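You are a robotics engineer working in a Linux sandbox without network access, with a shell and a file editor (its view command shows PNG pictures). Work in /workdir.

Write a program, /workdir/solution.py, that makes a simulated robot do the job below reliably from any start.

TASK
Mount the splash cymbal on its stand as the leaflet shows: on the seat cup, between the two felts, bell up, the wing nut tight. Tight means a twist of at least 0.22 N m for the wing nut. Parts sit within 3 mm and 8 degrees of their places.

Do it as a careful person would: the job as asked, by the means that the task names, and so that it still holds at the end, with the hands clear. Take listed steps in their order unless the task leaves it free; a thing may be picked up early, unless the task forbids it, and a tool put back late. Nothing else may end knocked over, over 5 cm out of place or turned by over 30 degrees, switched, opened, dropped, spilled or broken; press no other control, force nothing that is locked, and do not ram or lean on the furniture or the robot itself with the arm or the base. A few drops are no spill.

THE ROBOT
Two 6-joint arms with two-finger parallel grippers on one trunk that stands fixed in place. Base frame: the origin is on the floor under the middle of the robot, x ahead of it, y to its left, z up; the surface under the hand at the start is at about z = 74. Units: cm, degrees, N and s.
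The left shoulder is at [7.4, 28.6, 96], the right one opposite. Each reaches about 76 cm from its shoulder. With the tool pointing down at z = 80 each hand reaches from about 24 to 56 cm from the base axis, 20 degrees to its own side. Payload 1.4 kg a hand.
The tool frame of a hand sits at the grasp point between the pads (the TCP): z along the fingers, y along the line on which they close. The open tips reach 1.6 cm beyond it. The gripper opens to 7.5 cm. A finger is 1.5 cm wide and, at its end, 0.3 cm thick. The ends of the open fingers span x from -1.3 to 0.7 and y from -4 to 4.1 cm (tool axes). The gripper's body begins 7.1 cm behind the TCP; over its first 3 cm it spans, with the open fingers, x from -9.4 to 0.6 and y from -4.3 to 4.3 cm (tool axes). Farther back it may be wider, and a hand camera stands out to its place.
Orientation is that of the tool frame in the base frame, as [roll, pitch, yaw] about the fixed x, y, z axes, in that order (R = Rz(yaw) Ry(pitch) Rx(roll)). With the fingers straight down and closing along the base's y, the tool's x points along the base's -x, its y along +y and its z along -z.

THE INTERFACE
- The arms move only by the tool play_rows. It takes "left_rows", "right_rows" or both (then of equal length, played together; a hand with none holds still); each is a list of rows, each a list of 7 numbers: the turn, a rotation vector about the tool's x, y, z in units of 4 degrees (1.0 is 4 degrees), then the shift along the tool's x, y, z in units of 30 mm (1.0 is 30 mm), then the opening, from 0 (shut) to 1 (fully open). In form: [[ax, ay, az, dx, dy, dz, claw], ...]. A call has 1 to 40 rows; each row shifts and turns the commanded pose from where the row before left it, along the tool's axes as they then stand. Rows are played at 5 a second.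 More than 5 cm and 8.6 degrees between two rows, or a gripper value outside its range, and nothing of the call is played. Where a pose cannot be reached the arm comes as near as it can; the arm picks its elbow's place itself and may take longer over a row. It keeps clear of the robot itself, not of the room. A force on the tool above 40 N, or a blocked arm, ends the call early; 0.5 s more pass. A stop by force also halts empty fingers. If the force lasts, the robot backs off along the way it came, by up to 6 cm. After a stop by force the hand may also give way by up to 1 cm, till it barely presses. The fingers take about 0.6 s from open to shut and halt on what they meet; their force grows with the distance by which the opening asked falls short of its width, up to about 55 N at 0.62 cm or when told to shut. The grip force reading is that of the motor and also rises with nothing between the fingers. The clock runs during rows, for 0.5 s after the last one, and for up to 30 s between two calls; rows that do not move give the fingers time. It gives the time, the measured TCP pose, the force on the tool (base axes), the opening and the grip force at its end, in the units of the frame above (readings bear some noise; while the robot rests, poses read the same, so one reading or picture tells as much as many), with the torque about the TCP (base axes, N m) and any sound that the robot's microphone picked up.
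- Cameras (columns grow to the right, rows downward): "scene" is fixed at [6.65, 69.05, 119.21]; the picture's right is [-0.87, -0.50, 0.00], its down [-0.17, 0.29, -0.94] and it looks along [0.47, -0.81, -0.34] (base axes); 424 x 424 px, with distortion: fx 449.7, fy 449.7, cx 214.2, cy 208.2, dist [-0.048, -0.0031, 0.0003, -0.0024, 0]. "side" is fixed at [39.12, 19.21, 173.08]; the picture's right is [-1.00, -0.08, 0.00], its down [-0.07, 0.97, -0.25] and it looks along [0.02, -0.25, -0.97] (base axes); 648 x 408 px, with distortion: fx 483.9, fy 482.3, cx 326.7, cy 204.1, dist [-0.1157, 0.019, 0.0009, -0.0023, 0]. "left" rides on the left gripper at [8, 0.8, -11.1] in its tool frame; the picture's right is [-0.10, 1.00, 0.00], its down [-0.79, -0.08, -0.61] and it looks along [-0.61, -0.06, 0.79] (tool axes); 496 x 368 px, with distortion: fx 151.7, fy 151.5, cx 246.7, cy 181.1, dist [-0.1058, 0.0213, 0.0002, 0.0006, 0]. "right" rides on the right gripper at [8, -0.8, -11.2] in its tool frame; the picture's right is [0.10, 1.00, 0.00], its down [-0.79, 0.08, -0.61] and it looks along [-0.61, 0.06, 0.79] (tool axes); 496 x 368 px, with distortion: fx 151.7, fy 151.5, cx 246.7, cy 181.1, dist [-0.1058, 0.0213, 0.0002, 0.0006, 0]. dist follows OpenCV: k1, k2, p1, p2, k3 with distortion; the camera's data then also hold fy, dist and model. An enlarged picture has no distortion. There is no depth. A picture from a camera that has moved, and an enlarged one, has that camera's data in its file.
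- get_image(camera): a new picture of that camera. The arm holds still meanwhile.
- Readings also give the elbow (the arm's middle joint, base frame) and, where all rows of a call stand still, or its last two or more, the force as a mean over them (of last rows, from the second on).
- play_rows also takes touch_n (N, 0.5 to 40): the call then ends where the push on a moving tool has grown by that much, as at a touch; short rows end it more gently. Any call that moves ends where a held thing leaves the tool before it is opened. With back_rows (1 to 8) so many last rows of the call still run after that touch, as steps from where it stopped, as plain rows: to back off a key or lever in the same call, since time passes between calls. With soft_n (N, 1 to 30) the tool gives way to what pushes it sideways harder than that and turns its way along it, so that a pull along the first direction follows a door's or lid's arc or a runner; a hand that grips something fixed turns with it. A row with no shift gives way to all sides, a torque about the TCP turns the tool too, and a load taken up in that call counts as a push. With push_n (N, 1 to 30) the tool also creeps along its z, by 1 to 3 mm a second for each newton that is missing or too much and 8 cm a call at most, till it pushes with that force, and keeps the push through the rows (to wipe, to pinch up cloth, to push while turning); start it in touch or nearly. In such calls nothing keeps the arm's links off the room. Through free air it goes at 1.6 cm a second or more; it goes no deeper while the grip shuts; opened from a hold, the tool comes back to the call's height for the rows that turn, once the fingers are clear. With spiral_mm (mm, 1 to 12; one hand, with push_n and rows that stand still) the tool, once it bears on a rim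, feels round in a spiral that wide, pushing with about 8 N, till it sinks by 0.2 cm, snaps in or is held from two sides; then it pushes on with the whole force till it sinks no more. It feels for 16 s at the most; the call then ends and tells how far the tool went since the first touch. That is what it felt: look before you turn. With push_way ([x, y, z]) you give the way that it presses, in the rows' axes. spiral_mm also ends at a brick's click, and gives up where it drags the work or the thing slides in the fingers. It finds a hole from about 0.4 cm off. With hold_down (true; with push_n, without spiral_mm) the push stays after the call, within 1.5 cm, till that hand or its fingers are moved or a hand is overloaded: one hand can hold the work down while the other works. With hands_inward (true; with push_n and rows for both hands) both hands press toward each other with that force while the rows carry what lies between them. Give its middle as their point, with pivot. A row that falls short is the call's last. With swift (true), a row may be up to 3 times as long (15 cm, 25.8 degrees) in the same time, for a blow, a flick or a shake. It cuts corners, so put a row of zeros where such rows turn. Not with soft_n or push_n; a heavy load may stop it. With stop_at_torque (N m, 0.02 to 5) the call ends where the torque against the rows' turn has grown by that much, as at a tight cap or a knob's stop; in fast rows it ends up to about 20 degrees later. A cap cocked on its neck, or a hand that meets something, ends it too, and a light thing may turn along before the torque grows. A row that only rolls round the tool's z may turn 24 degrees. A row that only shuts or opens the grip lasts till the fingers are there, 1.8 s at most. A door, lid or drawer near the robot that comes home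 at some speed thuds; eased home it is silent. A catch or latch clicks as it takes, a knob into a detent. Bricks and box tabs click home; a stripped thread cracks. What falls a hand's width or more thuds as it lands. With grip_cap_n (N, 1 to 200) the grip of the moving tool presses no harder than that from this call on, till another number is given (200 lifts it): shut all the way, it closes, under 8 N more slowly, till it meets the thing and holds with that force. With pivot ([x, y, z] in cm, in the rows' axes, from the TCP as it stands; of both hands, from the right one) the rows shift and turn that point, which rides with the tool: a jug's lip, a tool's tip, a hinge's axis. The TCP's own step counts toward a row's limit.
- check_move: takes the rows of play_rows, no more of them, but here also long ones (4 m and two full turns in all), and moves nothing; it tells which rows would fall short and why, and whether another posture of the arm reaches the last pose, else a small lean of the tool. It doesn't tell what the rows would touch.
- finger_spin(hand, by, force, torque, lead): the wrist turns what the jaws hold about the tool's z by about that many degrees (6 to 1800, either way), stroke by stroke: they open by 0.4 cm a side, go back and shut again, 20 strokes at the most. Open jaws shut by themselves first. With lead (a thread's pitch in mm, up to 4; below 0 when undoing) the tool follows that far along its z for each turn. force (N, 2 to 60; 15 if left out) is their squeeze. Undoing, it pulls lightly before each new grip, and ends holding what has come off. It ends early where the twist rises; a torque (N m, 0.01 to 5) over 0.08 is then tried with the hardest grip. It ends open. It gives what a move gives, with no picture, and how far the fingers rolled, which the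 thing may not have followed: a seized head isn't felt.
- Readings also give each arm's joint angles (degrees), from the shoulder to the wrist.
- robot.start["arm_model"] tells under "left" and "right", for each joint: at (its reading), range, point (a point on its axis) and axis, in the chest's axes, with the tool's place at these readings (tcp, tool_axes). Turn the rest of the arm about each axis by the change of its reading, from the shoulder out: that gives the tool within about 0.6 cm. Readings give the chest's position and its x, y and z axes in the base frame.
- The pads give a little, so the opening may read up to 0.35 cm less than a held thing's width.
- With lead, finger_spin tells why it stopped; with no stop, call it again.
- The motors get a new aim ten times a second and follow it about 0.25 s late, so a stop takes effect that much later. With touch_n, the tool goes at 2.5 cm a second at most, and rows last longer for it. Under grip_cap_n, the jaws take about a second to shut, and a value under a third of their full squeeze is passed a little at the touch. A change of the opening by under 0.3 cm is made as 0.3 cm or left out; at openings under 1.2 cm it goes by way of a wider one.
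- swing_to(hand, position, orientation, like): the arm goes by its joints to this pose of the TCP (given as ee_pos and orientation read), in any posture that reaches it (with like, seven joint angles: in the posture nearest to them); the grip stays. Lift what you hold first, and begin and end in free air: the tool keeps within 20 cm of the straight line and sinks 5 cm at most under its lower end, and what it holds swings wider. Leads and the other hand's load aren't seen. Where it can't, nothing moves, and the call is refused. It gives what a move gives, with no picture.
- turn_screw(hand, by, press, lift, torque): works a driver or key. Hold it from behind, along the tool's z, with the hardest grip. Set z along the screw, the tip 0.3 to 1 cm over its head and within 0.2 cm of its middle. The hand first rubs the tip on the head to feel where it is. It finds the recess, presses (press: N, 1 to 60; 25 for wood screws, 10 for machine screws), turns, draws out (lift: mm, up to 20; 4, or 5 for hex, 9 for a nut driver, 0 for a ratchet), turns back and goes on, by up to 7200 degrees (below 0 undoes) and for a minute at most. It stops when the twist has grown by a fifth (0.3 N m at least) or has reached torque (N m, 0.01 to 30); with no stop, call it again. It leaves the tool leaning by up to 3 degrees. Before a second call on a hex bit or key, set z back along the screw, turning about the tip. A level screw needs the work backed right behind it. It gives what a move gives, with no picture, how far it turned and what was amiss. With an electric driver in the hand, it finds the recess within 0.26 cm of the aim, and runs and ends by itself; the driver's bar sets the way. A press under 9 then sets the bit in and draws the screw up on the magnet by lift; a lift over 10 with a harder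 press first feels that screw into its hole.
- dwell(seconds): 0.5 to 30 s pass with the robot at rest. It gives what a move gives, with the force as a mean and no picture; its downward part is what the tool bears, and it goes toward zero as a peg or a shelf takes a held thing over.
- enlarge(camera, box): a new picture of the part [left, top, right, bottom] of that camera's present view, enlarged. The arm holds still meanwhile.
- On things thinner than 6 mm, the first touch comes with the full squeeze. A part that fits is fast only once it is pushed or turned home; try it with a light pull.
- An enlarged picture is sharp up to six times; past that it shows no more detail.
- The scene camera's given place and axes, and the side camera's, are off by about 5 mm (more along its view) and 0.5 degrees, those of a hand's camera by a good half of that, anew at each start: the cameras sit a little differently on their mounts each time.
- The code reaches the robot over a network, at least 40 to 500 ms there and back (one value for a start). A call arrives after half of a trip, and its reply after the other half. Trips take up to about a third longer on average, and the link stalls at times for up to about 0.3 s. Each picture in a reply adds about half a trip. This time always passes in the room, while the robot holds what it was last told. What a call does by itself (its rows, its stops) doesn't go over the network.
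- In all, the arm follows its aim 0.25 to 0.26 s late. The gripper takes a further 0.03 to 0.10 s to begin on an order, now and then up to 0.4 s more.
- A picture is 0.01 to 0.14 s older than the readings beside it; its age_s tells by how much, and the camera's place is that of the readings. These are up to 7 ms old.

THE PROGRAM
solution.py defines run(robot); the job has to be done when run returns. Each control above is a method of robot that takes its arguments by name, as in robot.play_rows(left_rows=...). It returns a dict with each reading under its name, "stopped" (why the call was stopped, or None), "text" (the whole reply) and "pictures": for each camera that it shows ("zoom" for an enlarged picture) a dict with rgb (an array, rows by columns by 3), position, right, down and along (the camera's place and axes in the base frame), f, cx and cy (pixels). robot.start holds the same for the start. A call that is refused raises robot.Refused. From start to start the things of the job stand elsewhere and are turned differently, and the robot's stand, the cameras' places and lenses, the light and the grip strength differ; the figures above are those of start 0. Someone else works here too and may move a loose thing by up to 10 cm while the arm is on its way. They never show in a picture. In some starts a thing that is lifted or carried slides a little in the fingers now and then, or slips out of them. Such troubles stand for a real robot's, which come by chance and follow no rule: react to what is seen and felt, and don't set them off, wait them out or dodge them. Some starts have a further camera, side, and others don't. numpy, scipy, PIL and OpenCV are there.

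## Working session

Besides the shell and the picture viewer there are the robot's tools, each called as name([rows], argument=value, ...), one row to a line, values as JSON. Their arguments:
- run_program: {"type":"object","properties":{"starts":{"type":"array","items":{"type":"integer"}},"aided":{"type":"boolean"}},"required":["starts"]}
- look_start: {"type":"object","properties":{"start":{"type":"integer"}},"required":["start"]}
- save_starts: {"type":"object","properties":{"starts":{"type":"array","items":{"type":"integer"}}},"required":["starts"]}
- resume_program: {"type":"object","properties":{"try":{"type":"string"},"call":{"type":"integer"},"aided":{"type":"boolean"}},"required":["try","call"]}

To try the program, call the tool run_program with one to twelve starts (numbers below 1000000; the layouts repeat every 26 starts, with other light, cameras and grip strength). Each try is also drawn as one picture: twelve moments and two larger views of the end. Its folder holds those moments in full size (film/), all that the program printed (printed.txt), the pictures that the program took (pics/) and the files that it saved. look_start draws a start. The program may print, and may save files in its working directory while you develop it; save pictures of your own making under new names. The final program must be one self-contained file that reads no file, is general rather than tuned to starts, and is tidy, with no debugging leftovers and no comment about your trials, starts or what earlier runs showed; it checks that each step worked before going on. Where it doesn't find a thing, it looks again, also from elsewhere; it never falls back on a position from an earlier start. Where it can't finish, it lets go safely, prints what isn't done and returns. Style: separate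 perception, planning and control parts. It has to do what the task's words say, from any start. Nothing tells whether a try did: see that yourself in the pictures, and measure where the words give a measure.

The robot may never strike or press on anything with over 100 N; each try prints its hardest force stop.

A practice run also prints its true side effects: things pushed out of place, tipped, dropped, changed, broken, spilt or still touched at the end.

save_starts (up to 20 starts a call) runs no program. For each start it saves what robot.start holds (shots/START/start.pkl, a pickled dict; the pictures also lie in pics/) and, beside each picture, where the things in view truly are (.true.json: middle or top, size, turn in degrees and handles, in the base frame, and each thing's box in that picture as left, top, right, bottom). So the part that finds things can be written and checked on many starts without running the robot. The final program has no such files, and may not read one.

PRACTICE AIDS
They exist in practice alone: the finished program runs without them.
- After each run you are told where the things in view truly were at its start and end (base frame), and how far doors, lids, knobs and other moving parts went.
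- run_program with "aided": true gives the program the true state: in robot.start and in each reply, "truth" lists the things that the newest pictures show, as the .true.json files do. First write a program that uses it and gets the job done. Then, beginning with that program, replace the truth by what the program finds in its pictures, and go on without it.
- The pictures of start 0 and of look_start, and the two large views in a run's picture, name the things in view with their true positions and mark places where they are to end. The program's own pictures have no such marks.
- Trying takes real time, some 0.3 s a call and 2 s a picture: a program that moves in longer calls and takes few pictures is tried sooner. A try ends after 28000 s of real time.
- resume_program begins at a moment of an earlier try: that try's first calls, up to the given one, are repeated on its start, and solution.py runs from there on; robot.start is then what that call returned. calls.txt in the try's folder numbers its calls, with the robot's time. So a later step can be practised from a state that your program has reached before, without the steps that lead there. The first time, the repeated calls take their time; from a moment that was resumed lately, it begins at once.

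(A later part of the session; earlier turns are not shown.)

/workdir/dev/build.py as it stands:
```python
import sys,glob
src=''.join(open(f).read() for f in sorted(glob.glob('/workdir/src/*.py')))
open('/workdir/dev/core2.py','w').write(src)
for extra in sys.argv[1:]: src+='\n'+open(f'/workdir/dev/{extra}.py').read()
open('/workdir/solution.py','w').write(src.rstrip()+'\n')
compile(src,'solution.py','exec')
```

run_program(starts=[324,325,326,327,328,329,330,331,332,333,334,335], aided=true)

```text
start 324: the program ran to its end; ended at 1133 s after 663 calls; force stops 0; side effects: none; picture: runs/092_start324/film.png
truly, at the start (base frame, cm): seat cup middle [40.5, -5.5, 76.7], turned -90.0 degrees; cymbal felt middle [50.3, -7.1, 75.5], turned -150.0 degrees; splash cymbal middle [45.0, 25.0, 80.4], turned -90.0 degrees; cymbal felt middle [49.0, -14.0, 75.5], turned -90.0 degrees; wing nut middle [42.8, -15.2, 75.8], turned -29.0 degrees; cymbal stand middle [45.0, 7.0, 83.3], turned -90.0 degrees; grey parts board middle [45.0, 7.0, 77.8], turned -90.0 degrees
truly, at the end (base frame, cm): seat cup middle [45.0, 6.9, 88.9], turned -79.0 degrees; cymbal felt middle [45.0, 6.8, 88.6], turned 149.0 degrees; splash cymbal middle [45.0, 6.8, 88.7], turned -111.0 degrees; cymbal felt middle [45.0, 6.8, 90.0], turned -61.0 degrees; wing nut middle [44.9, 6.9, 91.9], turned 154.0 degrees; cymbal stand middle [44.9, 6.9, 83.3], turned -91.0 degrees; grey parts board middle [45.0, 7.0, 77.8], turned -90.0 degrees; address label middle [41.3, 74.0, 81.5], turned -90.0 degrees
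Setback: the felt is not where it was.
The cymbal is mounted.

start 325: the program ran to its end; ended at 1258 s after 708 calls; force stops 0; side effects: none; picture: runs/092_start325/film.png
truly, at the start (base frame, cm): seat cup middle [35.5, -10.5, 76.7], turned -90.0 degrees; cymbal felt middle [45.8, -9.1, 75.5], turned -80.0 degrees; splash cymbal middle [40.0, 20.0, 80.4], turned -90.0 degrees; cymbal felt middle [44.0, -19.0, 75.5], turned -90.0 degrees; wing nut middle [34.2, -18.4, 75.8], turned -24.0 degrees; cymbal stand middle [40.0, 2.0, 83.3], turned -90.0 degrees; grey parts board middle [40.0, 2.0, 77.8], turned -90.0 degrees
truly, at the end (base frame, cm): seat cup middle [40.2, 2.0, 88.9], turned -79.0 degrees; cymbal felt middle [40.2, 2.0, 88.6], turned -66.0 degrees; splash cymbal middle [40.2, 2.0, 88.7], turned -114.0 degrees; cymbal felt middle [40.2, 2.0, 90.0], turned -57.0 degrees; wing nut middle [40.1, 2.1, 91.9], turned 150.0 degrees; address label middle [36.3, 69.0, 81.5], turned -90.0 degrees; label feeder middle [40.6, 69.0, 77.7], turned -90.0 degrees; cymbal stand middle [40.1, 2.1, 83.3], turned -91.0 degrees; grey parts board middle [40.0, 2.0, 77.8], turned -90.0 degrees
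Setback: the stand is not where it was.
Setback: the seat cup is not where it was.
The cymbal is mounted.

start 326: the program ran to its end; ended at 838 s after 627 calls; force stops 0; side effects: none; picture: runs/092_start326/film.png
truly, at the start (base frame, cm): seat cup middle [40.5, -15.5, 76.7], turned -90.0 degrees; cymbal felt middle [49.2, -14.1, 75.5], turned -76.0 degrees; splash cymbal middle [45.0, 15.0, 80.4], turned -90.0 degrees; cymbal felt middle [49.0, -24.0, 75.5], turned -90.0 degrees; wing nut middle [40.0, -24.0, 76.1], turned -65.0 degrees; cymbal stand middle [45.0, -3.0, 83.3], turned -90.0 degrees; grey parts board middle [45.0, -3.0, 77.8], turned -90.0 degrees
truly, at the end (base frame, cm): seat cup middle [45.0, -3.1, 88.9], turned -80.0 degrees; cymbal felt middle [45.0, -3.1, 88.6], turned -62.0 degrees; splash cymbal middle [45.1, -3.1, 88.7], turned -104.0 degrees; cymbal felt middle [45.1, -3.0, 90.0], turned -72.0 degrees; wing nut middle [45.1, -3.1, 91.9], turned -38.0 degrees; address label middle [41.3, 64.0, 81.5], turned -90.0 degrees; label feeder middle [45.6, 64.0, 77.7], turned -90.0 degrees; cymbal stand middle [45.1, -3.1, 83.3], turned -91.0 degrees
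The cymbal is mounted.

start 327: the program ran to its end; ended at 910 s after 673 calls; force stops 0; side effects: none; picture: runs/092_start327/film.png
truly, at the start (base frame, cm): seat cup middle [44.1, -6.9, 76.7], turned -27.0 degrees; cymbal felt middle [55.0, -5.5, 75.5], turned -90.0 degrees; splash cymbal middle [50.0, 25.0, 80.4], turned -90.0 degrees; cymbal felt middle [54.0, -14.0, 75.5], turned -90.0 degrees; wing nut middle [45.0, -14.0, 76.1], turned -65.0 degrees; cymbal stand middle [50.0, 7.0, 83.3], turned -90.0 degrees; grey parts board middle [50.0, 7.0, 77.8], turned -90.0 degrees
truly, at the end (base frame, cm): seat cup middle [50.1, 6.9, 88.9], turned 33.0 degrees; cymbal felt middle [50.2, 6.9, 88.6], turned -95.0 degrees; splash cymbal middle [50.1, 6.9, 88.7], turned -99.0 degrees; cymbal felt middle [50.1, 6.8, 90.0], turned -68.0 degrees; wing nut middle [50.1, 7.0, 91.9], turned -46.0 degrees; cymbal stand middle [50.1, 7.0, 83.3], turned -91.0 degrees; grey parts board middle [50.0, 7.0, 77.8], turned -90.0 degrees
Setback: the seat cup is not where it was.
Setback: the felt is not on its seat.
The cymbal is mounted.

start 328: the program ran to its end; ended at 951 s after 631 calls; force stops 0; side effects: none; picture: runs/092_start328/film.png
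truly, at the start (base frame, cm): seat cup middle [45.5, -5.5, 76.7], turned -90.0 degrees; cymbal felt middle [55.0, -5.5, 75.5], turned -90.0 degrees; splash cymbal middle [50.0, 25.0, 80.4], turned -90.0 degrees; cymbal felt middle [53.9, -15.5, 75.5], turned -93.0 degrees; wing nut middle [45.0, -14.0, 76.1], turned -65.0 degrees; cymbal stand middle [50.0, 7.0, 83.3], turned -90.0 degrees; grey parts board middle [50.0, 7.0, 77.8], turned -90.0 degrees
truly, at the end (base frame, cm): seat cup middle [50.0, 6.9, 88.9], turned -80.0 degrees; cymbal felt middle [50.1, 6.8, 88.6], turned -82.0 degrees; splash cymbal middle [50.1, 6.8, 88.7], turned -97.0 degrees; cymbal felt middle [50.0, 6.8, 90.0], turned -70.0 degrees; wing nut middle [50.0, 6.9, 91.9], turned -35.0 degrees; cymbal stand middle [50.0, 6.9, 83.3], turned -91.0 degrees; grey parts board middle [50.0, 7.0, 77.8], turned -90.0 degrees
The cymbal is mounted.

start 329: the program ran to its end; ended at 908 s after 675 calls; force stops 0; side effects: none; picture: runs/092_start329/film.png
truly, at the start (base frame, cm): seat cup middle [39.7, -11.2, 76.7], turned -41.0 degrees; cymbal felt middle [50.0, -10.5, 75.5], turned -90.0 degrees; splash cymbal middle [45.0, 20.0, 80.4], turned -90.0 degrees; cymbal felt middle [49.0, -19.0, 75.5], turned -90.0 degrees; wing nut middle [42.2, -19.4, 75.8], turned -4.0 degrees; cymbal stand middle [45.0, 2.0, 83.3], turned -90.0 degrees; grey parts board middle [45.0, 2.0, 77.8], turned -90.0 degrees
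truly, at the end (base frame, cm): seat cup middle [45.1, 1.9, 88.9], turned -25.0 degrees; cymbal felt middle [45.1, 1.9, 88.6], turned -69.0 degrees; splash cymbal middle [45.2, 2.0, 88.7], turned -101.0 degrees; cymbal felt middle [45.2, 1.9, 90.0], turned -63.0 degrees; wing nut middle [45.1, 2.0, 91.9], turned 146.0 degrees; address label middle [41.3, 69.0, 81.5], turned -90.0 degrees; label feeder middle [45.6, 69.0, 77.7], turned -90.0 degrees; cymbal stand middle [45.1, 2.0, 83.3], turned -91.0 degrees
Setback: the seat cup is not where it was.
The cymbal is mounted.

start 330: the program ran to its end; ended at 1101 s after 654 calls; force stops 0; side effects: none; picture: runs/092_start330/film.png
truly, at the start (base frame, cm): seat cup middle [40.5, -15.5, 76.7], turned -90.0 degrees; cymbal felt middle [48.5, -14.2, 75.5], turned -128.0 degrees; splash cymbal middle [45.0, 15.0, 80.4], turned -90.0 degrees; cymbal felt middle [47.9, -23.1, 75.5], turned 115.0 degrees; wing nut middle [42.3, -24.6, 75.8], turned -112.0 degrees; cymbal stand middle [45.0, -3.0, 83.3], turned -90.0 degrees; grey parts board middle [45.0, -3.0, 77.8], turned -90.0 degrees
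truly, at the end (base frame, cm): seat cup middle [45.1, -3.1, 88.9], turned -78.0 degrees; cymbal felt middle [45.2, -3.1, 88.6], turned -107.0 degrees; splash cymbal middle [45.2, -3.1, 88.7], turned -107.0 degrees; cymbal felt middle [45.2, -3.1, 90.0], turned 143.0 degrees; wing nut middle [45.1, -3.1, 91.9], turned 130.0 degrees; label feeder middle [45.6, 64.0, 77.7], turned -90.0 degrees; cymbal stand middle [45.1, -3.1, 83.3], turned -91.0 degrees
Setback: the wing nut is not where it was.
The cymbal is mounted.

start 331: the program ran to its end; ended at 1137 s after 730 calls; force stops 0; side effects: none; picture: runs/092_start331/film.png
truly, at the start (base frame, cm): seat cup middle [37.6, -10.8, 76.7], turned -62.0 degrees; cymbal felt middle [45.0, -10.5, 75.5], turned -90.0 degrees; splash cymbal middle [40.0, 20.0, 80.4], turned -90.0 degrees; cymbal felt middle [44.0, -19.0, 75.5], turned -90.0 degrees; wing nut middle [36.9, -20.5, 75.8], turned 116.0 degrees; cymbal stand middle [40.0, 2.0, 83.3], turned -90.0 degrees; grey parts board middle [40.0, 2.0, 77.8], turned -90.0 degrees
truly, at the end (base frame, cm): seat cup middle [40.1, 2.1, 88.9], turned -48.0 degrees; cymbal felt middle [40.2, 2.1, 88.6], turned -81.0 degrees; splash cymbal middle [40.2, 2.2, 88.7], turned -107.0 degrees; cymbal felt middle [40.2, 2.1, 90.0], turned -62.0 degrees; wing nut middle [40.1, 2.1, 91.9], turned 144.0 degrees; address label middle [36.3, 69.0, 81.5], turned -90.0 degrees; label feeder middle [40.6, 69.0, 77.7], turned -90.0 degrees; cymbal stand middle [40.1, 2.1, 83.3], turned -91.0 degrees; grey parts board middle [40.0, 2.0, 77.8], turned -90.0 degrees
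Setback: the felt is not where it was.
Setback: the wing nut is not where it was.
The cymbal is mounted.

start 332: the program ran to its end; ended at 956 s after 655 calls; force stops 0; side effects: none; picture: runs/092_start332/film.png
truly, at the start (base frame, cm): seat cup middle [45.6, 1.1, 76.7], turned -52.0 degrees; cymbal felt middle [55.0, -0.5, 75.5], turned -90.0 degrees; splash cymbal middle [50.0, 30.0, 80.4], turned -90.0 degrees; cymbal felt middle [54.0, -9.0, 75.5], turned -90.0 degrees; wing nut middle [45.0, -9.0, 76.1], turned -65.0 degrees; cymbal stand middle [50.0, 12.0, 83.3], turned -90.0 degrees; grey parts board middle [50.0, 12.0, 77.8], turned -90.0 degrees
truly, at the end (base frame, cm): seat cup middle [50.1, 11.8, 88.9], turned -50.0 degrees; cymbal felt middle [50.2, 11.8, 88.6], turned -74.0 degrees; splash cymbal middle [50.2, 11.8, 88.7], turned -109.0 degrees; cymbal felt middle [50.1, 11.7, 90.0], turned -62.0 degrees; wing nut middle [50.1, 11.9, 91.9], turned -58.0 degrees; cymbal stand middle [50.1, 11.9, 83.3], turned -91.0 degrees; grey parts board middle [50.0, 11.9, 77.8], turned -90.0 degrees
Setback: the felt is not where it was.
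The cymbal is mounted.

start 333: the program ran to its end; ended at 1031 s after 653 calls; force stops 0; side effects: none; picture: runs/092_start333/film.png
truly, at the start (base frame, cm): seat cup middle [40.5, -10.5, 76.7], turned -90.0 degrees; cymbal felt middle [49.2, -12.3, 75.5], turned 93.0 degrees; splash cymbal middle [45.0, 20.0, 80.4], turned -90.0 degrees; cymbal felt middle [49.0, -19.0, 75.5], turned -90.0 degrees; wing nut middle [42.7, -19.1, 75.8], turned 114.0 degrees; cymbal stand middle [45.0, 2.0, 83.3], turned -90.0 degrees; grey parts board middle [45.0, 2.0, 77.8], turned -90.0 degrees
truly, at the end (base frame, cm): seat cup middle [45.0, 1.9, 88.9], turned -84.0 degrees; cymbal felt middle [45.0, 1.9, 88.6], turned 90.0 degrees; splash cymbal middle [45.0, 1.9, 88.7], turned -102.0 degrees; cymbal felt middle [45.0, 1.9, 90.0], turned -58.0 degrees; wing nut middle [45.0, 2.0, 91.9], turned 141.0 degrees; address label middle [41.3, 69.0, 81.5], turned -90.0 degrees; label feeder middle [45.6, 69.0, 77.7], turned -90.0 degrees; cymbal stand middle [45.0, 2.0, 83.3], turned -91.0 degrees
The cymbal is mounted.

start 334: the program ran to its end; ended at 1127 s after 663 calls; force stops 0; side effects: none; picture: runs/092_start334/film.png
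truly, at the start (base frame, cm): seat cup middle [41.9, -14.0, 76.7], turned -52.0 degrees; cymbal felt middle [50.0, -15.5, 75.5], turned -90.0 degrees; splash cymbal middle [45.0, 15.0, 80.4], turned -90.0 degrees; cymbal felt middle [49.0, -24.0, 75.5], turned -90.0 degrees; wing nut middle [42.5, -25.3, 75.8], turned 61.0 degrees; cymbal stand middle [45.0, -3.0, 83.3], turned -90.0 degrees; grey parts board middle [45.0, -3.0, 77.8], turned -90.0 degrees
truly, at the end (base frame, cm): seat cup middle [45.0, -3.1, 88.9], turned -35.0 degrees; cymbal felt middle [45.0, -3.0, 88.6], turned -80.0 degrees; splash cymbal middle [45.0, -3.1, 88.7], turned -101.0 degrees; cymbal felt middle [44.9, -3.1, 90.0], turned -73.0 degrees; wing nut middle [45.0, -3.1, 91.9], turned -38.0 degrees; address label middle [41.3, 64.0, 81.5], turned -90.0 degrees; label feeder middle [45.6, 64.0, 77.7], turned -90.0 degrees; cymbal stand middle [45.0, -3.1, 83.3], turned -91.0 degrees
   !! 210 ['stopped in row 7 (right hand): the held thing left the tool']
Setback: the wing nut left the fingers.
> lost wing nut at [ 45.02 -33.85  84.24] w 0.0 from [ 42.74 -25.04  75.71] stand [45.28 -2.86] now [39.6, -32.4, 75.2] yaw-159.0 tilt0
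The cymbal is mounted.

start 335: the program ran to its end; ended at 951 s after 627 calls; force stops 0; side effects: none; picture: runs/092_start335/film.png
truly, at the start (base frame, cm): seat cup middle [35.5, -20.5, 76.7], turned -90.0 degrees; cymbal felt middle [45.0, -20.5, 75.5], turned -90.0 degrees; splash cymbal middle [40.0, 10.0, 80.4], turned -90.0 degrees; cymbal felt middle [44.0, -29.0, 75.5], turned -90.0 degrees; wing nut middle [35.0, -29.0, 76.1], turned -65.0 degrees; cymbal stand middle [40.0, -8.0, 83.3], turned -90.0 degrees; grey parts board middle [40.0, -8.0, 77.8], turned -90.0 degrees
truly, at the end (base frame, cm): seat cup middle [40.1, -8.1, 88.9], turned -127.0 degrees; cymbal felt middle [40.1, -8.1, 88.6], turned -80.0 degrees; splash cymbal middle [40.2, -8.2, 88.7], turned -106.0 degrees; cymbal felt middle [40.2, -8.2, 90.0], turned -59.0 degrees; wing nut middle [40.0, -8.1, 91.9], turned -43.0 degrees; address label middle [36.3, 59.0, 81.5], turned -90.0 degrees; label feeder middle [40.6, 59.0, 77.7], turned -90.0 degrees; cymbal stand middle [40.0, -8.1, 83.3], turned -91.0 degrees; grey parts board middle [40.0, -8.0, 77.8], turned -90.0 degrees
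The cymbal is mounted.
```

```bash
cd /workdir; head -40 runs/092_start325/log.txt | cut -c1-190; ls runs/092_start325/ov | head -30; grep -B6 -A6 "not on its seat" runs/092_start327/log.txt | cut -c1-200
```

```text
saved 0 survey
#6 board True [39.92  1.85 74.9 ] -0.4 0.84
#7 find cymbal l 0.5 1.00 [0.38 0.84] [40.15 19.91 80.42] t1 y1 | truth [40.0, 20.0, 80.4] y-90.0 t0
#11 find stand r 0.10076045627376429 0.12 [0.22 0.41] [40.24  2.68 75.7 ] t0 y0 | truth [40.0, 2.0, 83.3] y-90.0 t0
#12 find seat cup r 0.18958333333333333 0.69 [0.1  0.11] [ 36.   -10.22  76.16] t116 y122 | truth [35.5, -10.5, 76.7] y-90.0 t0
#13 find felt r 0.3955223880597015 0.90 [0.68 0.13] [ 44.08 -18.94  75.53] t2 y-1 | truth [44.0, -19.0, 75.5] y-90.0 t0
#14 find felt r 0.4767441860465116 0.98 [0.66 0.12] [45.98 -8.87 75.53] t1 y2 | truth [45.8, -9.1, 75.5] y-80.0 t0
#17 find wing nut r 0.19967320261437904 0.85 [0.14 0.15] [ 34.55 -18.32  75.55] t93 y-22 | truth [34.2, -18.4, 75.8] y-24.0 t90
saved 17 mount0
#22 look l board 0.91 stand 0.20 d [ 0.57 -0.15  0.31] [ 0.61 -0.92  0.56]
Setback: the stand is not where it was.
#24 look l board 0.98 stand 0.00 d [-0.15 -0.05  0.07] [-0.17  0.21 -0.28]
#25 find stand l 0.3716216216216216 0.87 [0.08 0.09] [40.18  1.76 75.7 ] t0 y0 | truth [40.0, 2.0, 83.3] y-90.0 t0
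#30 look l board 1.00 stand 0.56 d [0.58 0.33 0.2 ] [0.05 0.69 0.52]
#31 confirm seat cup l az-140 l49 False 0.16 [-0.35 -0.38 -0.09] t115 [array([0.06, 0.14], dtype=float32)]
#33 find seat cup l 0.30952380952380953 0.81 [0.1  0.13] [ 35.38 -10.67  76.76] t0 y-2 | truth [35.5, -10.5, 76.7] y-90.0 t0
Setback: the seat cup is not where it was.
#39 look r board 0.89 stand 0.98 d [-0.01  0.39 -0.33] [-0.86 -1.19 -0.87]
#40 confirm seat cup r az27 l33 True 1.00 [ 0.32 -0.09 -0.02] t1 [array([0.08, 0.08], dtype=float32)]
#45 take True w 1.11 F [0.2, -0.2, 0.0] off [ 0.09  0.02 -0.01]
#53 gauge seat cup True 0.95 rod 0.87 hole [-0.24 -0.09  2.49] t1.0 y41 d [-0.52  0.24  0.08] | truth [39.7, 1.9, 96.0] y-77.0 t1 tint [0.12 0.14] [0.12 0.14]
#61 gauge seat cup True 0.96 rod 0.88 hole [-0.14  0.11  0.34] t0.2 y39 d [-0.18  0.12 -0.  ] | truth [39.9, 2.1, 93.8] y-79.0 t0 tint [0.13 0.15] [0.15 0.17]
#70 gauge seat cup True 0.96 rod 0.89 hole [0.11 0.15 0.74] t0.7 y40 d [-0.11  0.08  0.03] | truth [40.1, 2.1, 94.2] y-78.0 t1 tint [0.12 0.13] [0.15 0.19]
#79 gauge seat cup True 0.97 rod 0.92 hole [-0.05  0.02  0.39] t0.1 y40 d [-0.12  0.07 -0.02] | truth [39.9, 2.0, 93.9] y-78.0 t0 tint [0.12 0.14] [0.15 0.16]
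#91 gauge seat cup True 0.98 rod 0.92 hole [ 0.01 -0.04 -4.49] t0.3 y42 d [ 0.03 -0.04 -0.08] | truth [40.0, 2.0, 89.1] y-77.0 t0 tint [0.11 0.11] [0.14 0.14]
#91 lower True az39 l32 F [1.0, -0.4, 0.9] w 1.09
#97 gauge seat cup True 0.91 rod 0.91 hole [ 0.04 -0.04 -4.68] t0.1 y41 d [ 0.03 -0.01  0.02] | truth [40.1, 2.0, 88.9] y-77.0 t0 tint [0.12 0.13] [0.12 0.2 ]
saved 97 mount1
#104 confirm felt r az30 l32 True 0.72 [-0.21 -0.54 -0.05] t0 [array([0.67, 0.11], dtype=float32)]
#108 take True w 2.98 F [0.1, 0.5, 0.6] off [0.01 0.05 0.05]
#116 gauge felt True 0.66 rod 0.90 hole [0.17 0.24 2.45] t0.9 y38 d [-0.15  0.01 -0.06] | truth [40.2, 2.2, 94.8] y-69.0 t0 tint [0.52 0.09] [0.41 0.1 ]
#124 gauge felt True 0.65 rod 0.88 hole [-0.1   0.19  0.6 ] t0.4 y41 d [-0.04  0.09  0.01] | truth [39.9, 2.2, 92.9] y-64.0 t1 tint [0.51 0.08] [0.39 0.16]
#131 gauge felt True 0.63 rod 0.87 hole [-0.24 -0.    0.22] t0.2 y41 d [-0.01 -0.01 -0.01] | truth [39.8, 2.0, 92.5] y-64.0 t1 tint [0.51 0.08] [0.42 0.15]
#140 gauge felt True 0.65 rod 0.87 hole [-0.    0.06  0.62] t0.3 y40 d [-0.14  0.11 -0.03] | truth [40.0, 2.0, 92.9] y-64.0 t1 tint [0.51 0.08] [0.41 0.15]
#148 gauge felt True 0.69 rod 0.91 hole [ 0.04 -0.03 -1.84] t0.3 y38 d [-0.    0.01 -0.04] | truth [40.1, 2.0, 90.5] y-63.0 t1 tint [0.49 0.08] [0.45 0.17]
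#148 lower True az42 l33 F [0.2, 0.8, 0.8] w 2.98
#154 gauge felt True 0.85 rod 0.88 hole [ 0.04 -0.03 -3.78] t0.5 y38 d [0.04 0.01 0.03] | truth [40.1, 2.0, 88.6] y-64.0 t0 tint [0.62 0.11] [0.52 0.09]
saved 154 mount2
#160 confirm cymbal l az-60 l84 True 0.94 [-0.19 -0.03 -0.09] t0 [array([0.38, 0.79], dtype=float32)]
#166 take True w 0.16 F [0.5, 0.6, -0.7] off [-0.08 -0.   -0.01]
001_board.jpg
002_board.jpg
003_find_cymbal.jpg
004_find_stand.jpg
005_find_seat cup.jpg
006_find_felt.jpg
007_find_felt.jpg
008_find_wing nut.jpg
009_look.jpg
010_look.jpg
011_find_stand.jpg
012_look.jpg
013_confirm.jpg
014_find_seat cup.jpg
015_look.jpg
016_confirm.jpg
017_gauge.jpg
018_gauge.jpg
019_gauge.jpg
020_gauge.jpg
021_gauge.jpg
022_gauge.jpg
023_gauge.jpg
024_gauge.jpg
025_gauge.jpg
026_gauge.jpg
027_gauge.jpg
028_gauge.jpg
029_confirm.jpg
030_gauge.jpg
#195 take True w 3.24 F [-1.5, -0.5, 2.0] off [ 0.15 -0.06  0.13]
#203 gauge felt True 0.74 rod 0.98 hole [ 0.15 -0.02  2.6 ] t1.4 y37 d [ 0.05  0.02 -0.22] | truth [50.1, 7.0, 95.0] y-71.0 t1 tint [0.49 0.08] [0.4 0.1]
#211 gauge felt True 0.74 rod 0.98 hole [-0.11  0.04  0.5 ] t0.4 y37 d [-0.07  0.   -0.05] | truth [49.9, 7.1, 92.8] y-71.0 t0 tint [0.39 0.07] [0.42 0.11]
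#219 gauge felt True 0.81 rod 0.99 hole [ 0.08  0.25 -1.1 ] t1.8 y35 d [-0.09  0.08  0.01] | truth [50.1, 7.3, 91.3] y-70.0 t2 tint [0.37 0.09] [0.44 0.11]
#219 lower True az39 l39 F [1.4, 0.8, 4.9] w 3.2
#225 gauge felt True 0.42 rod 0.92 hole [ 0.03 -0.02 -2.43] t0.5 y35 d [ 0.05 -0.02  0.02] | truth [50.0, 7.0, 90.0] y-68.0 t0 tint [0.39 0.12] [0.46 0.1 ]
Setback: the felt is not on its seat.
#231 gauge felt True 0.70 rod 0.94 hole [ 0.01  0.01 -2.41] t0.8 y34 d [0.   0.01 0.04] | truth [50.0, 7.0, 90.0] y-68.0 t0 tint [0.4  0.03] [0.46 0.04]
saved 231 fasten4
#236 confirm wing nut r az24 l50 True 0.77 [ 0.04 -0.05  0.08] t1 [array([0.06, 0.15], dtype=float32)]
#240 take True w 4.49 F [-0.7, 0.4, -0.4] off [ 0.04  0.07 -0.05]
#245 look r board 0.33 stand 0.40 d [0. 0. 0.] [0. 0. 0.]
#248 gauge wing nut True 0.81 rod 0.96 hole [ 0.51 -0.55  2.2 ] t0.6 y169 d [ 0.12 -0.12 -0.1 ] | truth [50.5, 6.5, 95.2] y-11.0 t1 tint [0.07 0.21] [0.11 0.28]
```

```bash
cd /workdir/runs/092_start325/ov; python3 -c "
import cv2,numpy as np
a=[cv2.resize(cv2.imread(f),(744,552)) for f in ['001_board.jpg','002_board.jpg','004_find_stand.jpg','005_find_seat cup.jpg']]
cv2.imwrite('/workdir/dev/m.png',np.vstack([np.hstack(a[:2]),np.hstack(a[2:])]))"
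```

```text
(no output)
```

View /workdir/dev/m.png

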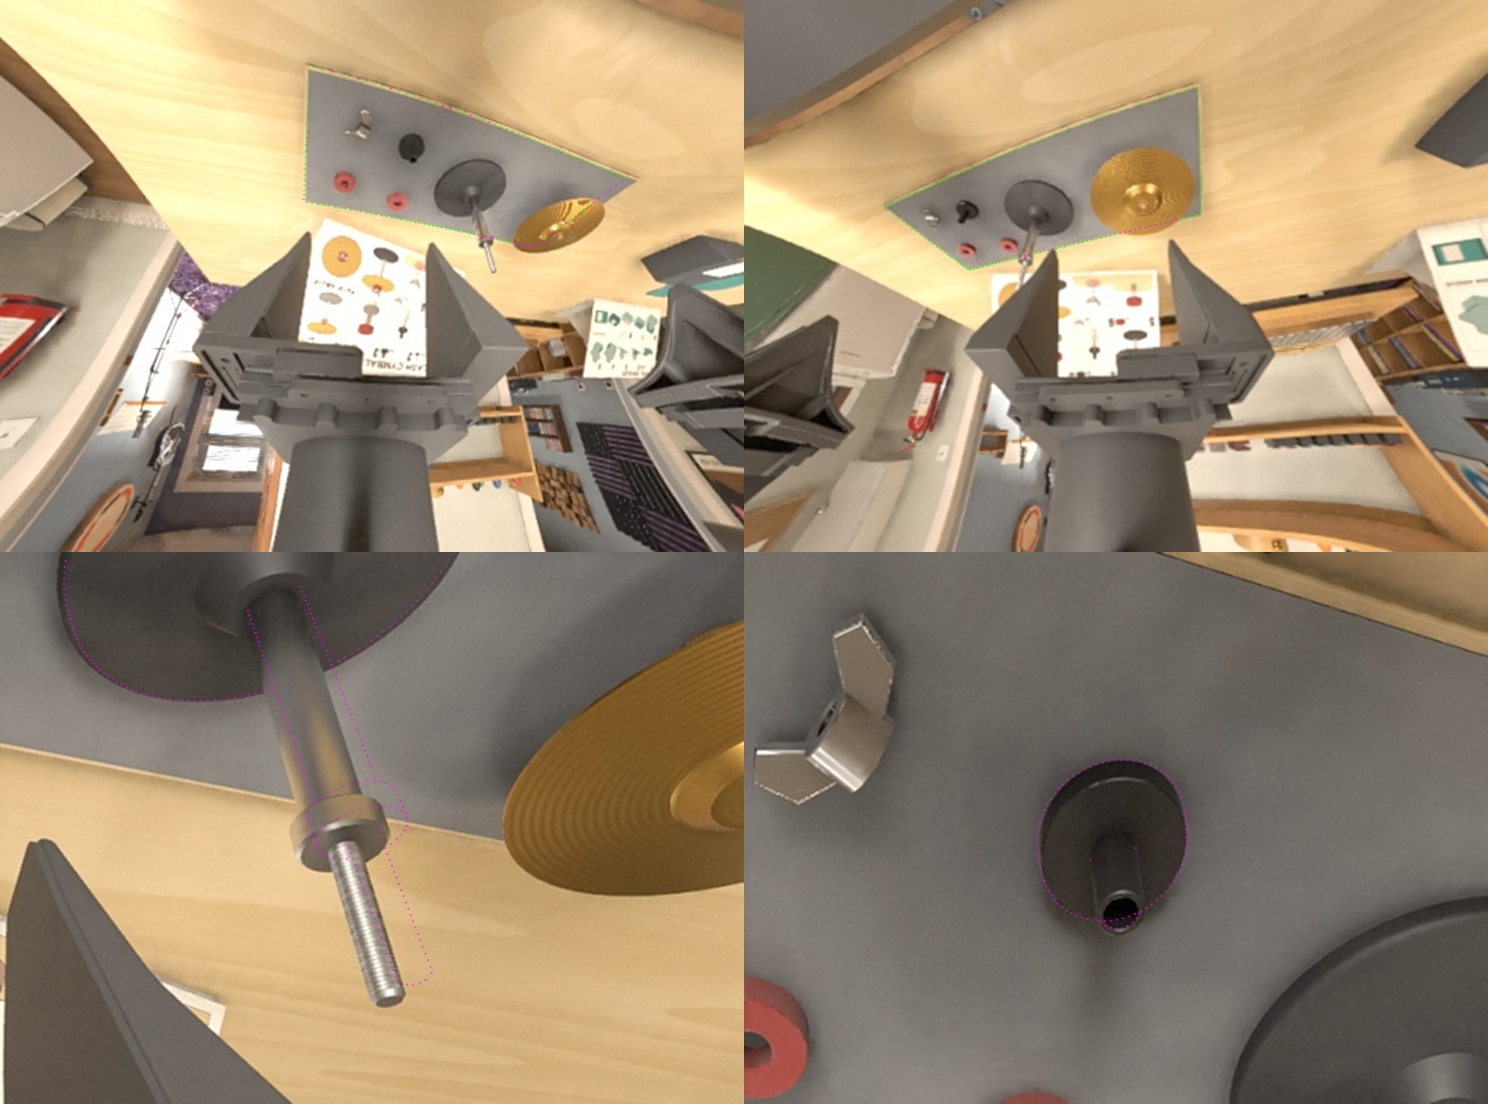

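```bash
cd /workdir; for r in 070 073 074 078 079 080 085 090 091 092; do ls -d runs/${r}_* 2>/dev/null | wc -l | tr '\n' ' '; done; echo; cat runs/{074,079,080,085,090,091,092}_*/printed.txt | grep -E "^(Setback|Stopped|Not done|The cymbal)" | cut -c1-90 | sort | uniq -c | sort -rn; grep -l "cymbal left" runs/*/printed.txt
```

```text
1 12 12 1 12 12 12 12 12 12 
     82 The cymbal is mounted.
     17 Setback: the felt left the fingers.
     16 Setback: the wing nut left the fingers.
     14 Setback: the wing nut is not where it was.
     14 Setback: the wing nut does not get tight.
     13 Setback: the felt is not where it was.
      9 Setback: the wing nut cannot be gripped.
      8 Setback: the seat cup is not where it was.
      3 Setback: the felt is not on its seat.
      2 Stopped: too many setbacks.
      2 Setback: the wing nut was not found.
      2 Setback: the stand is not where it was.
      2 Setback: the seat cup left the fingers.
      2 Setback: the left arm has no clear way.
      1 Setback: stopped in row 1 (right hand): the held thing left the tool.
      1 Not done: the wing nut is not tight.
      1 Not done: the cymbal is not mounted, the felt is not mounted, the wing nut is not mounted,
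runs/052_start104/printed.txt
```

run_program(starts=[336,338,339,340,341,342,343,344,345,346,347,348], aided=true)

```text
start 336: the program ran to its end; ended at 1330 s after 787 calls; force stops 0; side effects: none; picture: runs/093_start336/film.png
truly, at the start (base frame, cm): seat cup middle [44.2, -20.8, 76.7], turned -116.0 degrees; cymbal felt middle [55.0, -20.5, 75.5], turned -90.0 degrees; splash cymbal middle [50.0, 10.0, 80.4], turned -90.0 degrees; cymbal felt middle [53.0, -28.3, 75.5], turned -173.0 degrees; wing nut middle [44.4, -28.2, 75.8], turned 152.0 degrees; cymbal stand middle [50.0, -8.0, 83.3], turned -90.0 degrees; grey parts board middle [50.0, -8.0, 77.8], turned -90.0 degrees
truly, at the end (base frame, cm): seat cup middle [50.2, -7.9, 88.9], turned -98.0 degrees; cymbal felt middle [50.3, -7.9, 88.6], turned -104.0 degrees; splash cymbal middle [50.3, -7.9, 88.7], turned -68.0 degrees; cymbal felt middle [50.3, -8.0, 90.0], turned -155.0 degrees; wing nut middle [50.1, -7.9, 91.9], turned 129.0 degrees; address label middle [46.3, 59.0, 81.5], turned -90.0 degrees; label feeder middle [50.6, 59.0, 77.7], turned -90.0 degrees; cymbal stand middle [50.1, -7.9, 83.3], turned -91.0 degrees; grey parts board middle [50.0, -8.0, 77.8], turned -90.0 degrees
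Setback: the seat cup is not where it was.
   !! 204 ['heard: thud', 'stopped in row 9 (right hand): the held thing left the tool']
Setback: the felt left the fingers.
> lost felt at [ 54.45 -29.09  92.97] w 2.16 from [ 53.17 -28.98  75.53] stand [50.57 -8.56] now [50.0, -7.9, 88.6] yaw-103.0 tilt0 [54.4, -28.4, 75.5] yaw-179.0 tilt0
   !! 317 ['stopped in row 6 (right hand): the held thing left the tool']
Setback: the wing nut left the fingers.
> lost wing nut at [ 44.36 -28.2   79.6 ] w 0.0 from [ 44.44 -28.23  75.84] stand [50.59 -8.56] now [43.7, -28.4, 75.8] yaw125.0 tilt90
The cymbal is mounted.

start 338: the program ran to its end; ended at 979 s after 617 calls; force stops 0; side effects: none; picture: runs/093_start338/film.png
truly, at the start (base frame, cm): seat cup middle [40.5, -15.5, 76.7], turned -90.0 degrees; cymbal felt middle [50.0, -15.5, 75.5], turned -90.0 degrees; splash cymbal middle [45.0, 15.0, 80.4], turned -90.0 degrees; cymbal felt middle [47.8, -22.2, 75.5], turned -54.0 degrees; wing nut middle [40.0, -24.0, 76.1], turned -65.0 degrees; cymbal stand middle [45.0, -3.0, 83.3], turned -90.0 degrees; grey parts board middle [45.0, -3.0, 77.8], turned -90.0 degrees
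truly, at the end (base frame, cm): seat cup middle [45.2, -3.1, 88.9], turned -78.0 degrees; cymbal felt middle [45.2, -3.1, 88.6], turned -78.0 degrees; splash cymbal middle [45.3, -3.2, 88.7], turned -101.0 degrees; cymbal felt middle [45.3, -3.2, 90.0], turned -36.0 degrees; wing nut middle [45.1, -3.1, 91.9], turned -41.0 degrees; address label middle [41.3, 64.0, 81.5], turned -90.0 degrees; label feeder middle [45.6, 64.0, 77.7], turned -90.0 degrees; cymbal stand middle [45.1, -3.1, 83.3], turned -91.0 degrees
The cymbal is mounted.

start 339: the program ran to its end; ended at 1049 s after 636 calls; force stops 0; side effects: none; picture: runs/093_start339/film.png
truly, at the start (base frame, cm): seat cup middle [45.5, -15.5, 76.7], turned -90.0 degrees; cymbal felt middle [55.1, -17.3, 75.5], turned 28.0 degrees; splash cymbal middle [50.0, 15.0, 80.4], turned -90.0 degrees; cymbal felt middle [54.0, -24.0, 75.5], turned -90.0 degrees; wing nut middle [45.0, -24.0, 76.1], turned -65.0 degrees; cymbal stand middle [50.0, -3.0, 83.3], turned -90.0 degrees; grey parts board middle [50.0, -3.0, 77.8], turned -90.0 degrees
truly, at the end (base frame, cm): seat cup middle [50.2, -2.9, 88.9], turned -77.0 degrees; cymbal felt middle [50.2, -2.9, 88.6], turned 25.0 degrees; splash cymbal middle [50.3, -2.9, 88.7], turned -66.0 degrees; cymbal felt middle [50.3, -2.9, 90.0], turned -66.0 degrees; wing nut middle [50.1, -2.9, 91.9], turned -39.0 degrees; address label middle [46.3, 64.0, 81.5], turned -90.0 degrees; label feeder middle [50.6, 64.0, 77.7], turned -90.0 degrees
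The cymbal is mounted.

start 340: the program ran to its end; ended at 858 s after 653 calls; force stops 0; side effects: none; picture: runs/093_start340/film.png
truly, at the start (base frame, cm): seat cup middle [45.5, -10.5, 76.7], turned -90.0 degrees; cymbal felt middle [55.3, -8.7, 75.5], turned 7.0 degrees; splash cymbal middle [50.0, 20.0, 80.4], turned -90.0 degrees; cymbal felt middle [52.5, -18.6, 75.5], turned 59.0 degrees; wing nut middle [45.0, -19.0, 76.1], turned -65.0 degrees; cymbal stand middle [50.0, 2.0, 83.3], turned -90.0 degrees; grey parts board middle [50.0, 2.0, 77.8], turned -90.0 degrees
truly, at the end (base frame, cm): seat cup middle [49.8, 2.0, 88.9], turned -82.0 degrees; cymbal felt middle [49.9, 1.9, 88.6], turned 26.0 degrees; splash cymbal middle [49.9, 1.9, 88.7], turned -96.0 degrees; cymbal felt middle [49.8, 1.9, 90.0], turned 85.0 degrees; wing nut middle [49.8, 2.0, 91.9], turned -41.0 degrees; address label middle [46.3, 69.0, 81.5], turned -90.0 degrees
The cymbal is mounted.

start 341: the program ran to its end; ended at 851 s after 651 calls; force stops 0; side effects: none; picture: runs/093_start341/film.png
truly, at the start (base frame, cm): seat cup middle [41.7, -10.3, 76.7], turned -16.0 degrees; cymbal felt middle [50.0, -10.5, 75.5], turned -90.0 degrees; splash cymbal middle [45.0, 20.0, 80.4], turned -90.0 degrees; cymbal felt middle [49.0, -19.0, 75.5], turned -90.0 degrees; wing nut middle [40.0, -19.0, 76.1], turned -65.0 degrees; cymbal stand middle [45.0, 2.0, 83.3], turned -90.0 degrees; grey parts board middle [45.0, 2.0, 77.8], turned -90.0 degrees
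truly, at the end (base frame, cm): seat cup middle [45.0, 2.0, 88.9], turned -8.0 degrees; cymbal felt middle [45.0, 2.0, 88.6], turned -82.0 degrees; splash cymbal middle [45.1, 2.0, 88.7], turned -103.0 degrees; cymbal felt middle [45.1, 2.0, 90.0], turned -65.0 degrees; wing nut middle [45.0, 2.0, 91.9], turned -31.0 degrees; address label middle [41.3, 69.0, 81.5], turned -90.0 degrees; label feeder middle [45.6, 69.0, 77.7], turned -90.0 degrees; cymbal stand middle [45.0, 2.0, 83.3], turned -91.0 degrees; grey parts board middle [45.0, 2.0, 77.8], turned -90.0 degrees
The cymbal is mounted.

start 342: the program ran to its end; ended at 833 s after 637 calls; force stops 0; side effects: none; picture: runs/093_start342/film.png
truly, at the start (base frame, cm): seat cup middle [39.7, -7.1, 76.7], turned -104.0 degrees; cymbal felt middle [50.0, -5.5, 75.5], turned -90.0 degrees; splash cymbal middle [45.0, 25.0, 80.4], turned -90.0 degrees; cymbal felt middle [47.3, -12.1, 75.5], turned 96.0 degrees; wing nut middle [40.0, -14.0, 76.1], turned -65.0 degrees; cymbal stand middle [45.0, 7.0, 83.3], turned -90.0 degrees; grey parts board middle [45.0, 7.0, 77.8], turned -90.0 degrees
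truly, at the end (base frame, cm): seat cup middle [45.0, 7.0, 88.9], turned -92.0 degrees; cymbal felt middle [45.1, 6.9, 88.6], turned -80.0 degrees; splash cymbal middle [45.0, 6.9, 88.7], turned -114.0 degrees; cymbal felt middle [45.0, 6.9, 90.0], turned 110.0 degrees; wing nut middle [45.0, 7.0, 91.9], turned -33.0 degrees; cymbal stand middle [45.0, 7.0, 83.3], turned -91.0 degrees; grey parts board middle [45.0, 7.0, 77.8], turned -90.0 degrees; address label middle [41.3, 74.0, 81.5], turned -90.0 degrees
The cymbal is mounted.

start 343: the program ran to its end; ended at 831 s after 648 calls; force stops 0; side effects: none; picture: runs/093_start343/film.png
truly, at the start (base frame, cm): seat cup middle [35.5, -5.5, 76.7], turned -90.0 degrees; cymbal felt middle [45.0, -5.5, 75.5], turned -90.0 degrees; splash cymbal middle [40.0, 25.0, 80.4], turned -90.0 degrees; cymbal felt middle [42.5, -11.6, 75.5], turned -135.0 degrees; wing nut middle [35.0, -14.0, 76.1], turned -65.0 degrees; cymbal stand middle [40.0, 7.0, 83.3], turned -90.0 degrees; grey parts board middle [40.0, 7.0, 77.8], turned -90.0 degrees; leaflet middle [69.8, 8.9, 87.3], turned -87.0 degrees
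truly, at the end (base frame, cm): seat cup middle [40.0, 7.0, 88.9], turned -76.0 degrees; cymbal felt middle [40.0, 7.0, 88.6], turned -71.0 degrees; splash cymbal middle [40.0, 7.1, 88.7], turned -120.0 degrees; cymbal felt middle [40.0, 7.0, 90.0], turned -117.0 degrees; wing nut middle [40.0, 7.0, 91.9], turned -27.0 degrees; cymbal stand middle [40.0, 7.0, 83.3], turned -91.0 degrees; grey parts board middle [40.0, 7.0, 77.8], turned -90.0 degrees
The cymbal is mounted.

start 344: the program ran to its end; ended at 802 s after 630 calls; force stops 0; side effects: none; picture: runs/093_start344/film.png
truly, at the start (base frame, cm): seat cup middle [37.0, -6.3, 76.7], turned -19.0 degrees; cymbal felt middle [45.0, -5.5, 75.5], turned -90.0 degrees; splash cymbal middle [40.0, 25.0, 80.4], turned -90.0 degrees; cymbal felt middle [42.6, -15.4, 75.5], turned 73.0 degrees; wing nut middle [35.0, -14.0, 76.1], turned -65.0 degrees; cymbal stand middle [40.0, 7.0, 83.3], turned -90.0 degrees; grey parts board middle [40.0, 7.0, 77.8], turned -90.0 degrees
truly, at the end (base frame, cm): seat cup middle [40.0, 7.0, 88.9], turned -6.0 degrees; cymbal felt middle [40.0, 7.0, 88.6], turned -68.0 degrees; splash cymbal middle [40.0, 7.1, 88.7], turned -121.0 degrees; cymbal felt middle [39.9, 7.0, 90.0], turned 89.0 degrees; wing nut middle [40.0, 7.0, 91.9], turned -35.0 degrees; cymbal stand middle [40.0, 7.0, 83.3], turned -91.0 degrees; grey parts board middle [40.0, 7.0, 77.8], turned -90.0 degrees; address label middle [36.3, 74.0, 81.5], turned -90.0 degrees
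The cymbal is mounted.

start 345: the program ran to its end; ended at 1078 s after 655 calls; force stops 0; side effects: none; picture: runs/093_start345/film.png
truly, at the start (base frame, cm): seat cup middle [41.4, -6.7, 76.7], turned 14.0 degrees; cymbal felt middle [50.0, -5.5, 75.5], turned -90.0 degrees; splash cymbal middle [45.0, 25.0, 80.4], turned -90.0 degrees; cymbal felt middle [50.8, -12.1, 75.5], turned -4.0 degrees; wing nut middle [40.0, -14.0, 76.1], turned -65.0 degrees; cymbal stand middle [45.0, 7.0, 83.3], turned -90.0 degrees; grey parts board middle [45.0, 7.0, 77.8], turned -90.0 degrees
truly, at the end (base frame, cm): seat cup middle [45.1, 6.9, 88.9], turned 22.0 degrees; cymbal felt middle [45.1, 7.0, 88.6], turned -104.0 degrees; splash cymbal middle [45.1, 6.9, 88.7], turned -106.0 degrees; cymbal felt middle [45.1, 6.9, 90.0], turned 13.0 degrees; wing nut middle [45.0, 7.0, 91.9], turned -33.0 degrees; cymbal stand middle [45.0, 7.0, 83.3], turned -91.0 degrees; grey parts board middle [45.0, 7.0, 77.8], turned -90.0 degrees; address label middle [41.3, 74.0, 81.5], turned -90.0 degrees
The cymbal is mounted.

start 346: the program ran to its end; ended at 882 s after 665 calls; force stops 0; side effects: none; picture: runs/093_start346/film.png
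truly, at the start (base frame, cm): seat cup middle [41.3, -10.6, 76.7], turned 149.0 degrees; cymbal felt middle [50.0, -10.5, 75.5], turned -90.0 degrees; splash cymbal middle [45.0, 20.0, 80.4], turned -90.0 degrees; cymbal felt middle [49.0, -19.0, 75.5], turned -90.0 degrees; wing nut middle [40.9, -21.1, 75.8], turned -122.0 degrees; cymbal stand middle [45.0, 2.0, 83.3], turned -90.0 degrees; grey parts board middle [45.0, 2.0, 77.8], turned -90.0 degrees
truly, at the end (base frame, cm): seat cup middle [45.1, 2.0, 88.9], turned 156.0 degrees; cymbal felt middle [45.2, 2.0, 88.6], turned -75.0 degrees; splash cymbal middle [45.2, 2.0, 88.7], turned -104.0 degrees; cymbal felt middle [45.2, 2.0, 90.0], turned -57.0 degrees; wing nut middle [45.1, 2.0, 91.9], turned 142.0 degrees; address label middle [41.3, 69.0, 81.5], turned -90.0 degrees; label feeder middle [45.6, 69.0, 77.7], turned -90.0 degrees; cymbal stand middle [45.1, 2.0, 83.3], turned -91.0 degrees
The cymbal is mounted.

start 347: the program ran to its end; ended at 958 s after 657 calls; force stops 0; side effects: none; picture: runs/093_start347/film.png
truly, at the start (base frame, cm): seat cup middle [45.5, -10.5, 76.7], turned -90.0 degrees; cymbal felt middle [55.0, -10.5, 75.5], turned -90.0 degrees; splash cymbal middle [50.0, 20.0, 80.4], turned -90.0 degrees; cymbal felt middle [52.2, -18.7, 75.5], turned -63.0 degrees; wing nut middle [45.0, -19.0, 76.1], turned -65.0 degrees; cymbal stand middle [50.0, 2.0, 83.3], turned -90.0 degrees; grey parts board middle [50.0, 2.0, 77.8], turned -90.0 degrees
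truly, at the end (base frame, cm): seat cup middle [50.2, 1.9, 88.9], turned -85.0 degrees; cymbal felt middle [50.2, 1.9, 88.6], turned -76.0 degrees; splash cymbal middle [50.3, 1.8, 88.7], turned -77.0 degrees; cymbal felt middle [50.2, 1.9, 90.0], turned -34.0 degrees; wing nut middle [50.2, 1.9, 91.9], turned -43.0 degrees; address label middle [46.3, 69.0, 81.5], turned -90.0 degrees
The cymbal is mounted.

start 348: the program ran to its end; ended at 886 s after 641 calls; force stops 0; side effects: none; picture: runs/093_start348/film.png
truly, at the start (base frame, cm): seat cup middle [40.5, -15.5, 76.7], turned -90.0 degrees; cymbal felt middle [50.0, -15.5, 75.5], turned -90.0 degrees; splash cymbal middle [45.0, 15.0, 80.4], turned -90.0 degrees; cymbal felt middle [49.0, -24.0, 75.5], turned -90.0 degrees; wing nut middle [40.5, -23.4, 75.8], turned 112.0 degrees; cymbal stand middle [45.0, -3.0, 83.3], turned -90.0 degrees; grey parts board middle [45.0, -3.0, 77.8], turned -90.0 degrees
truly, at the end (base frame, cm): seat cup middle [45.1, -3.0, 88.9], turned -76.0 degrees; cymbal felt middle [45.1, -3.0, 88.6], turned -71.0 degrees; splash cymbal middle [45.1, -3.1, 88.7], turned -101.0 degrees; cymbal felt middle [45.1, -3.1, 90.0], turned -72.0 degrees; wing nut middle [45.1, -3.1, 91.9], turned 136.0 degrees; address label middle [41.3, 64.0, 81.5], turned -90.0 degrees; label feeder middle [45.6, 64.0, 77.7], turned -90.0 degrees; cymbal stand middle [45.1, -3.1, 83.3], turned -91.0 degrees
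Setback: the wing nut is not where it was.
The cymbal is mounted.
```

```bash
cd /workdir; python3 dev/build.py; cmp solution.py dev/solution_090.py && echo same
```

```text
same
```

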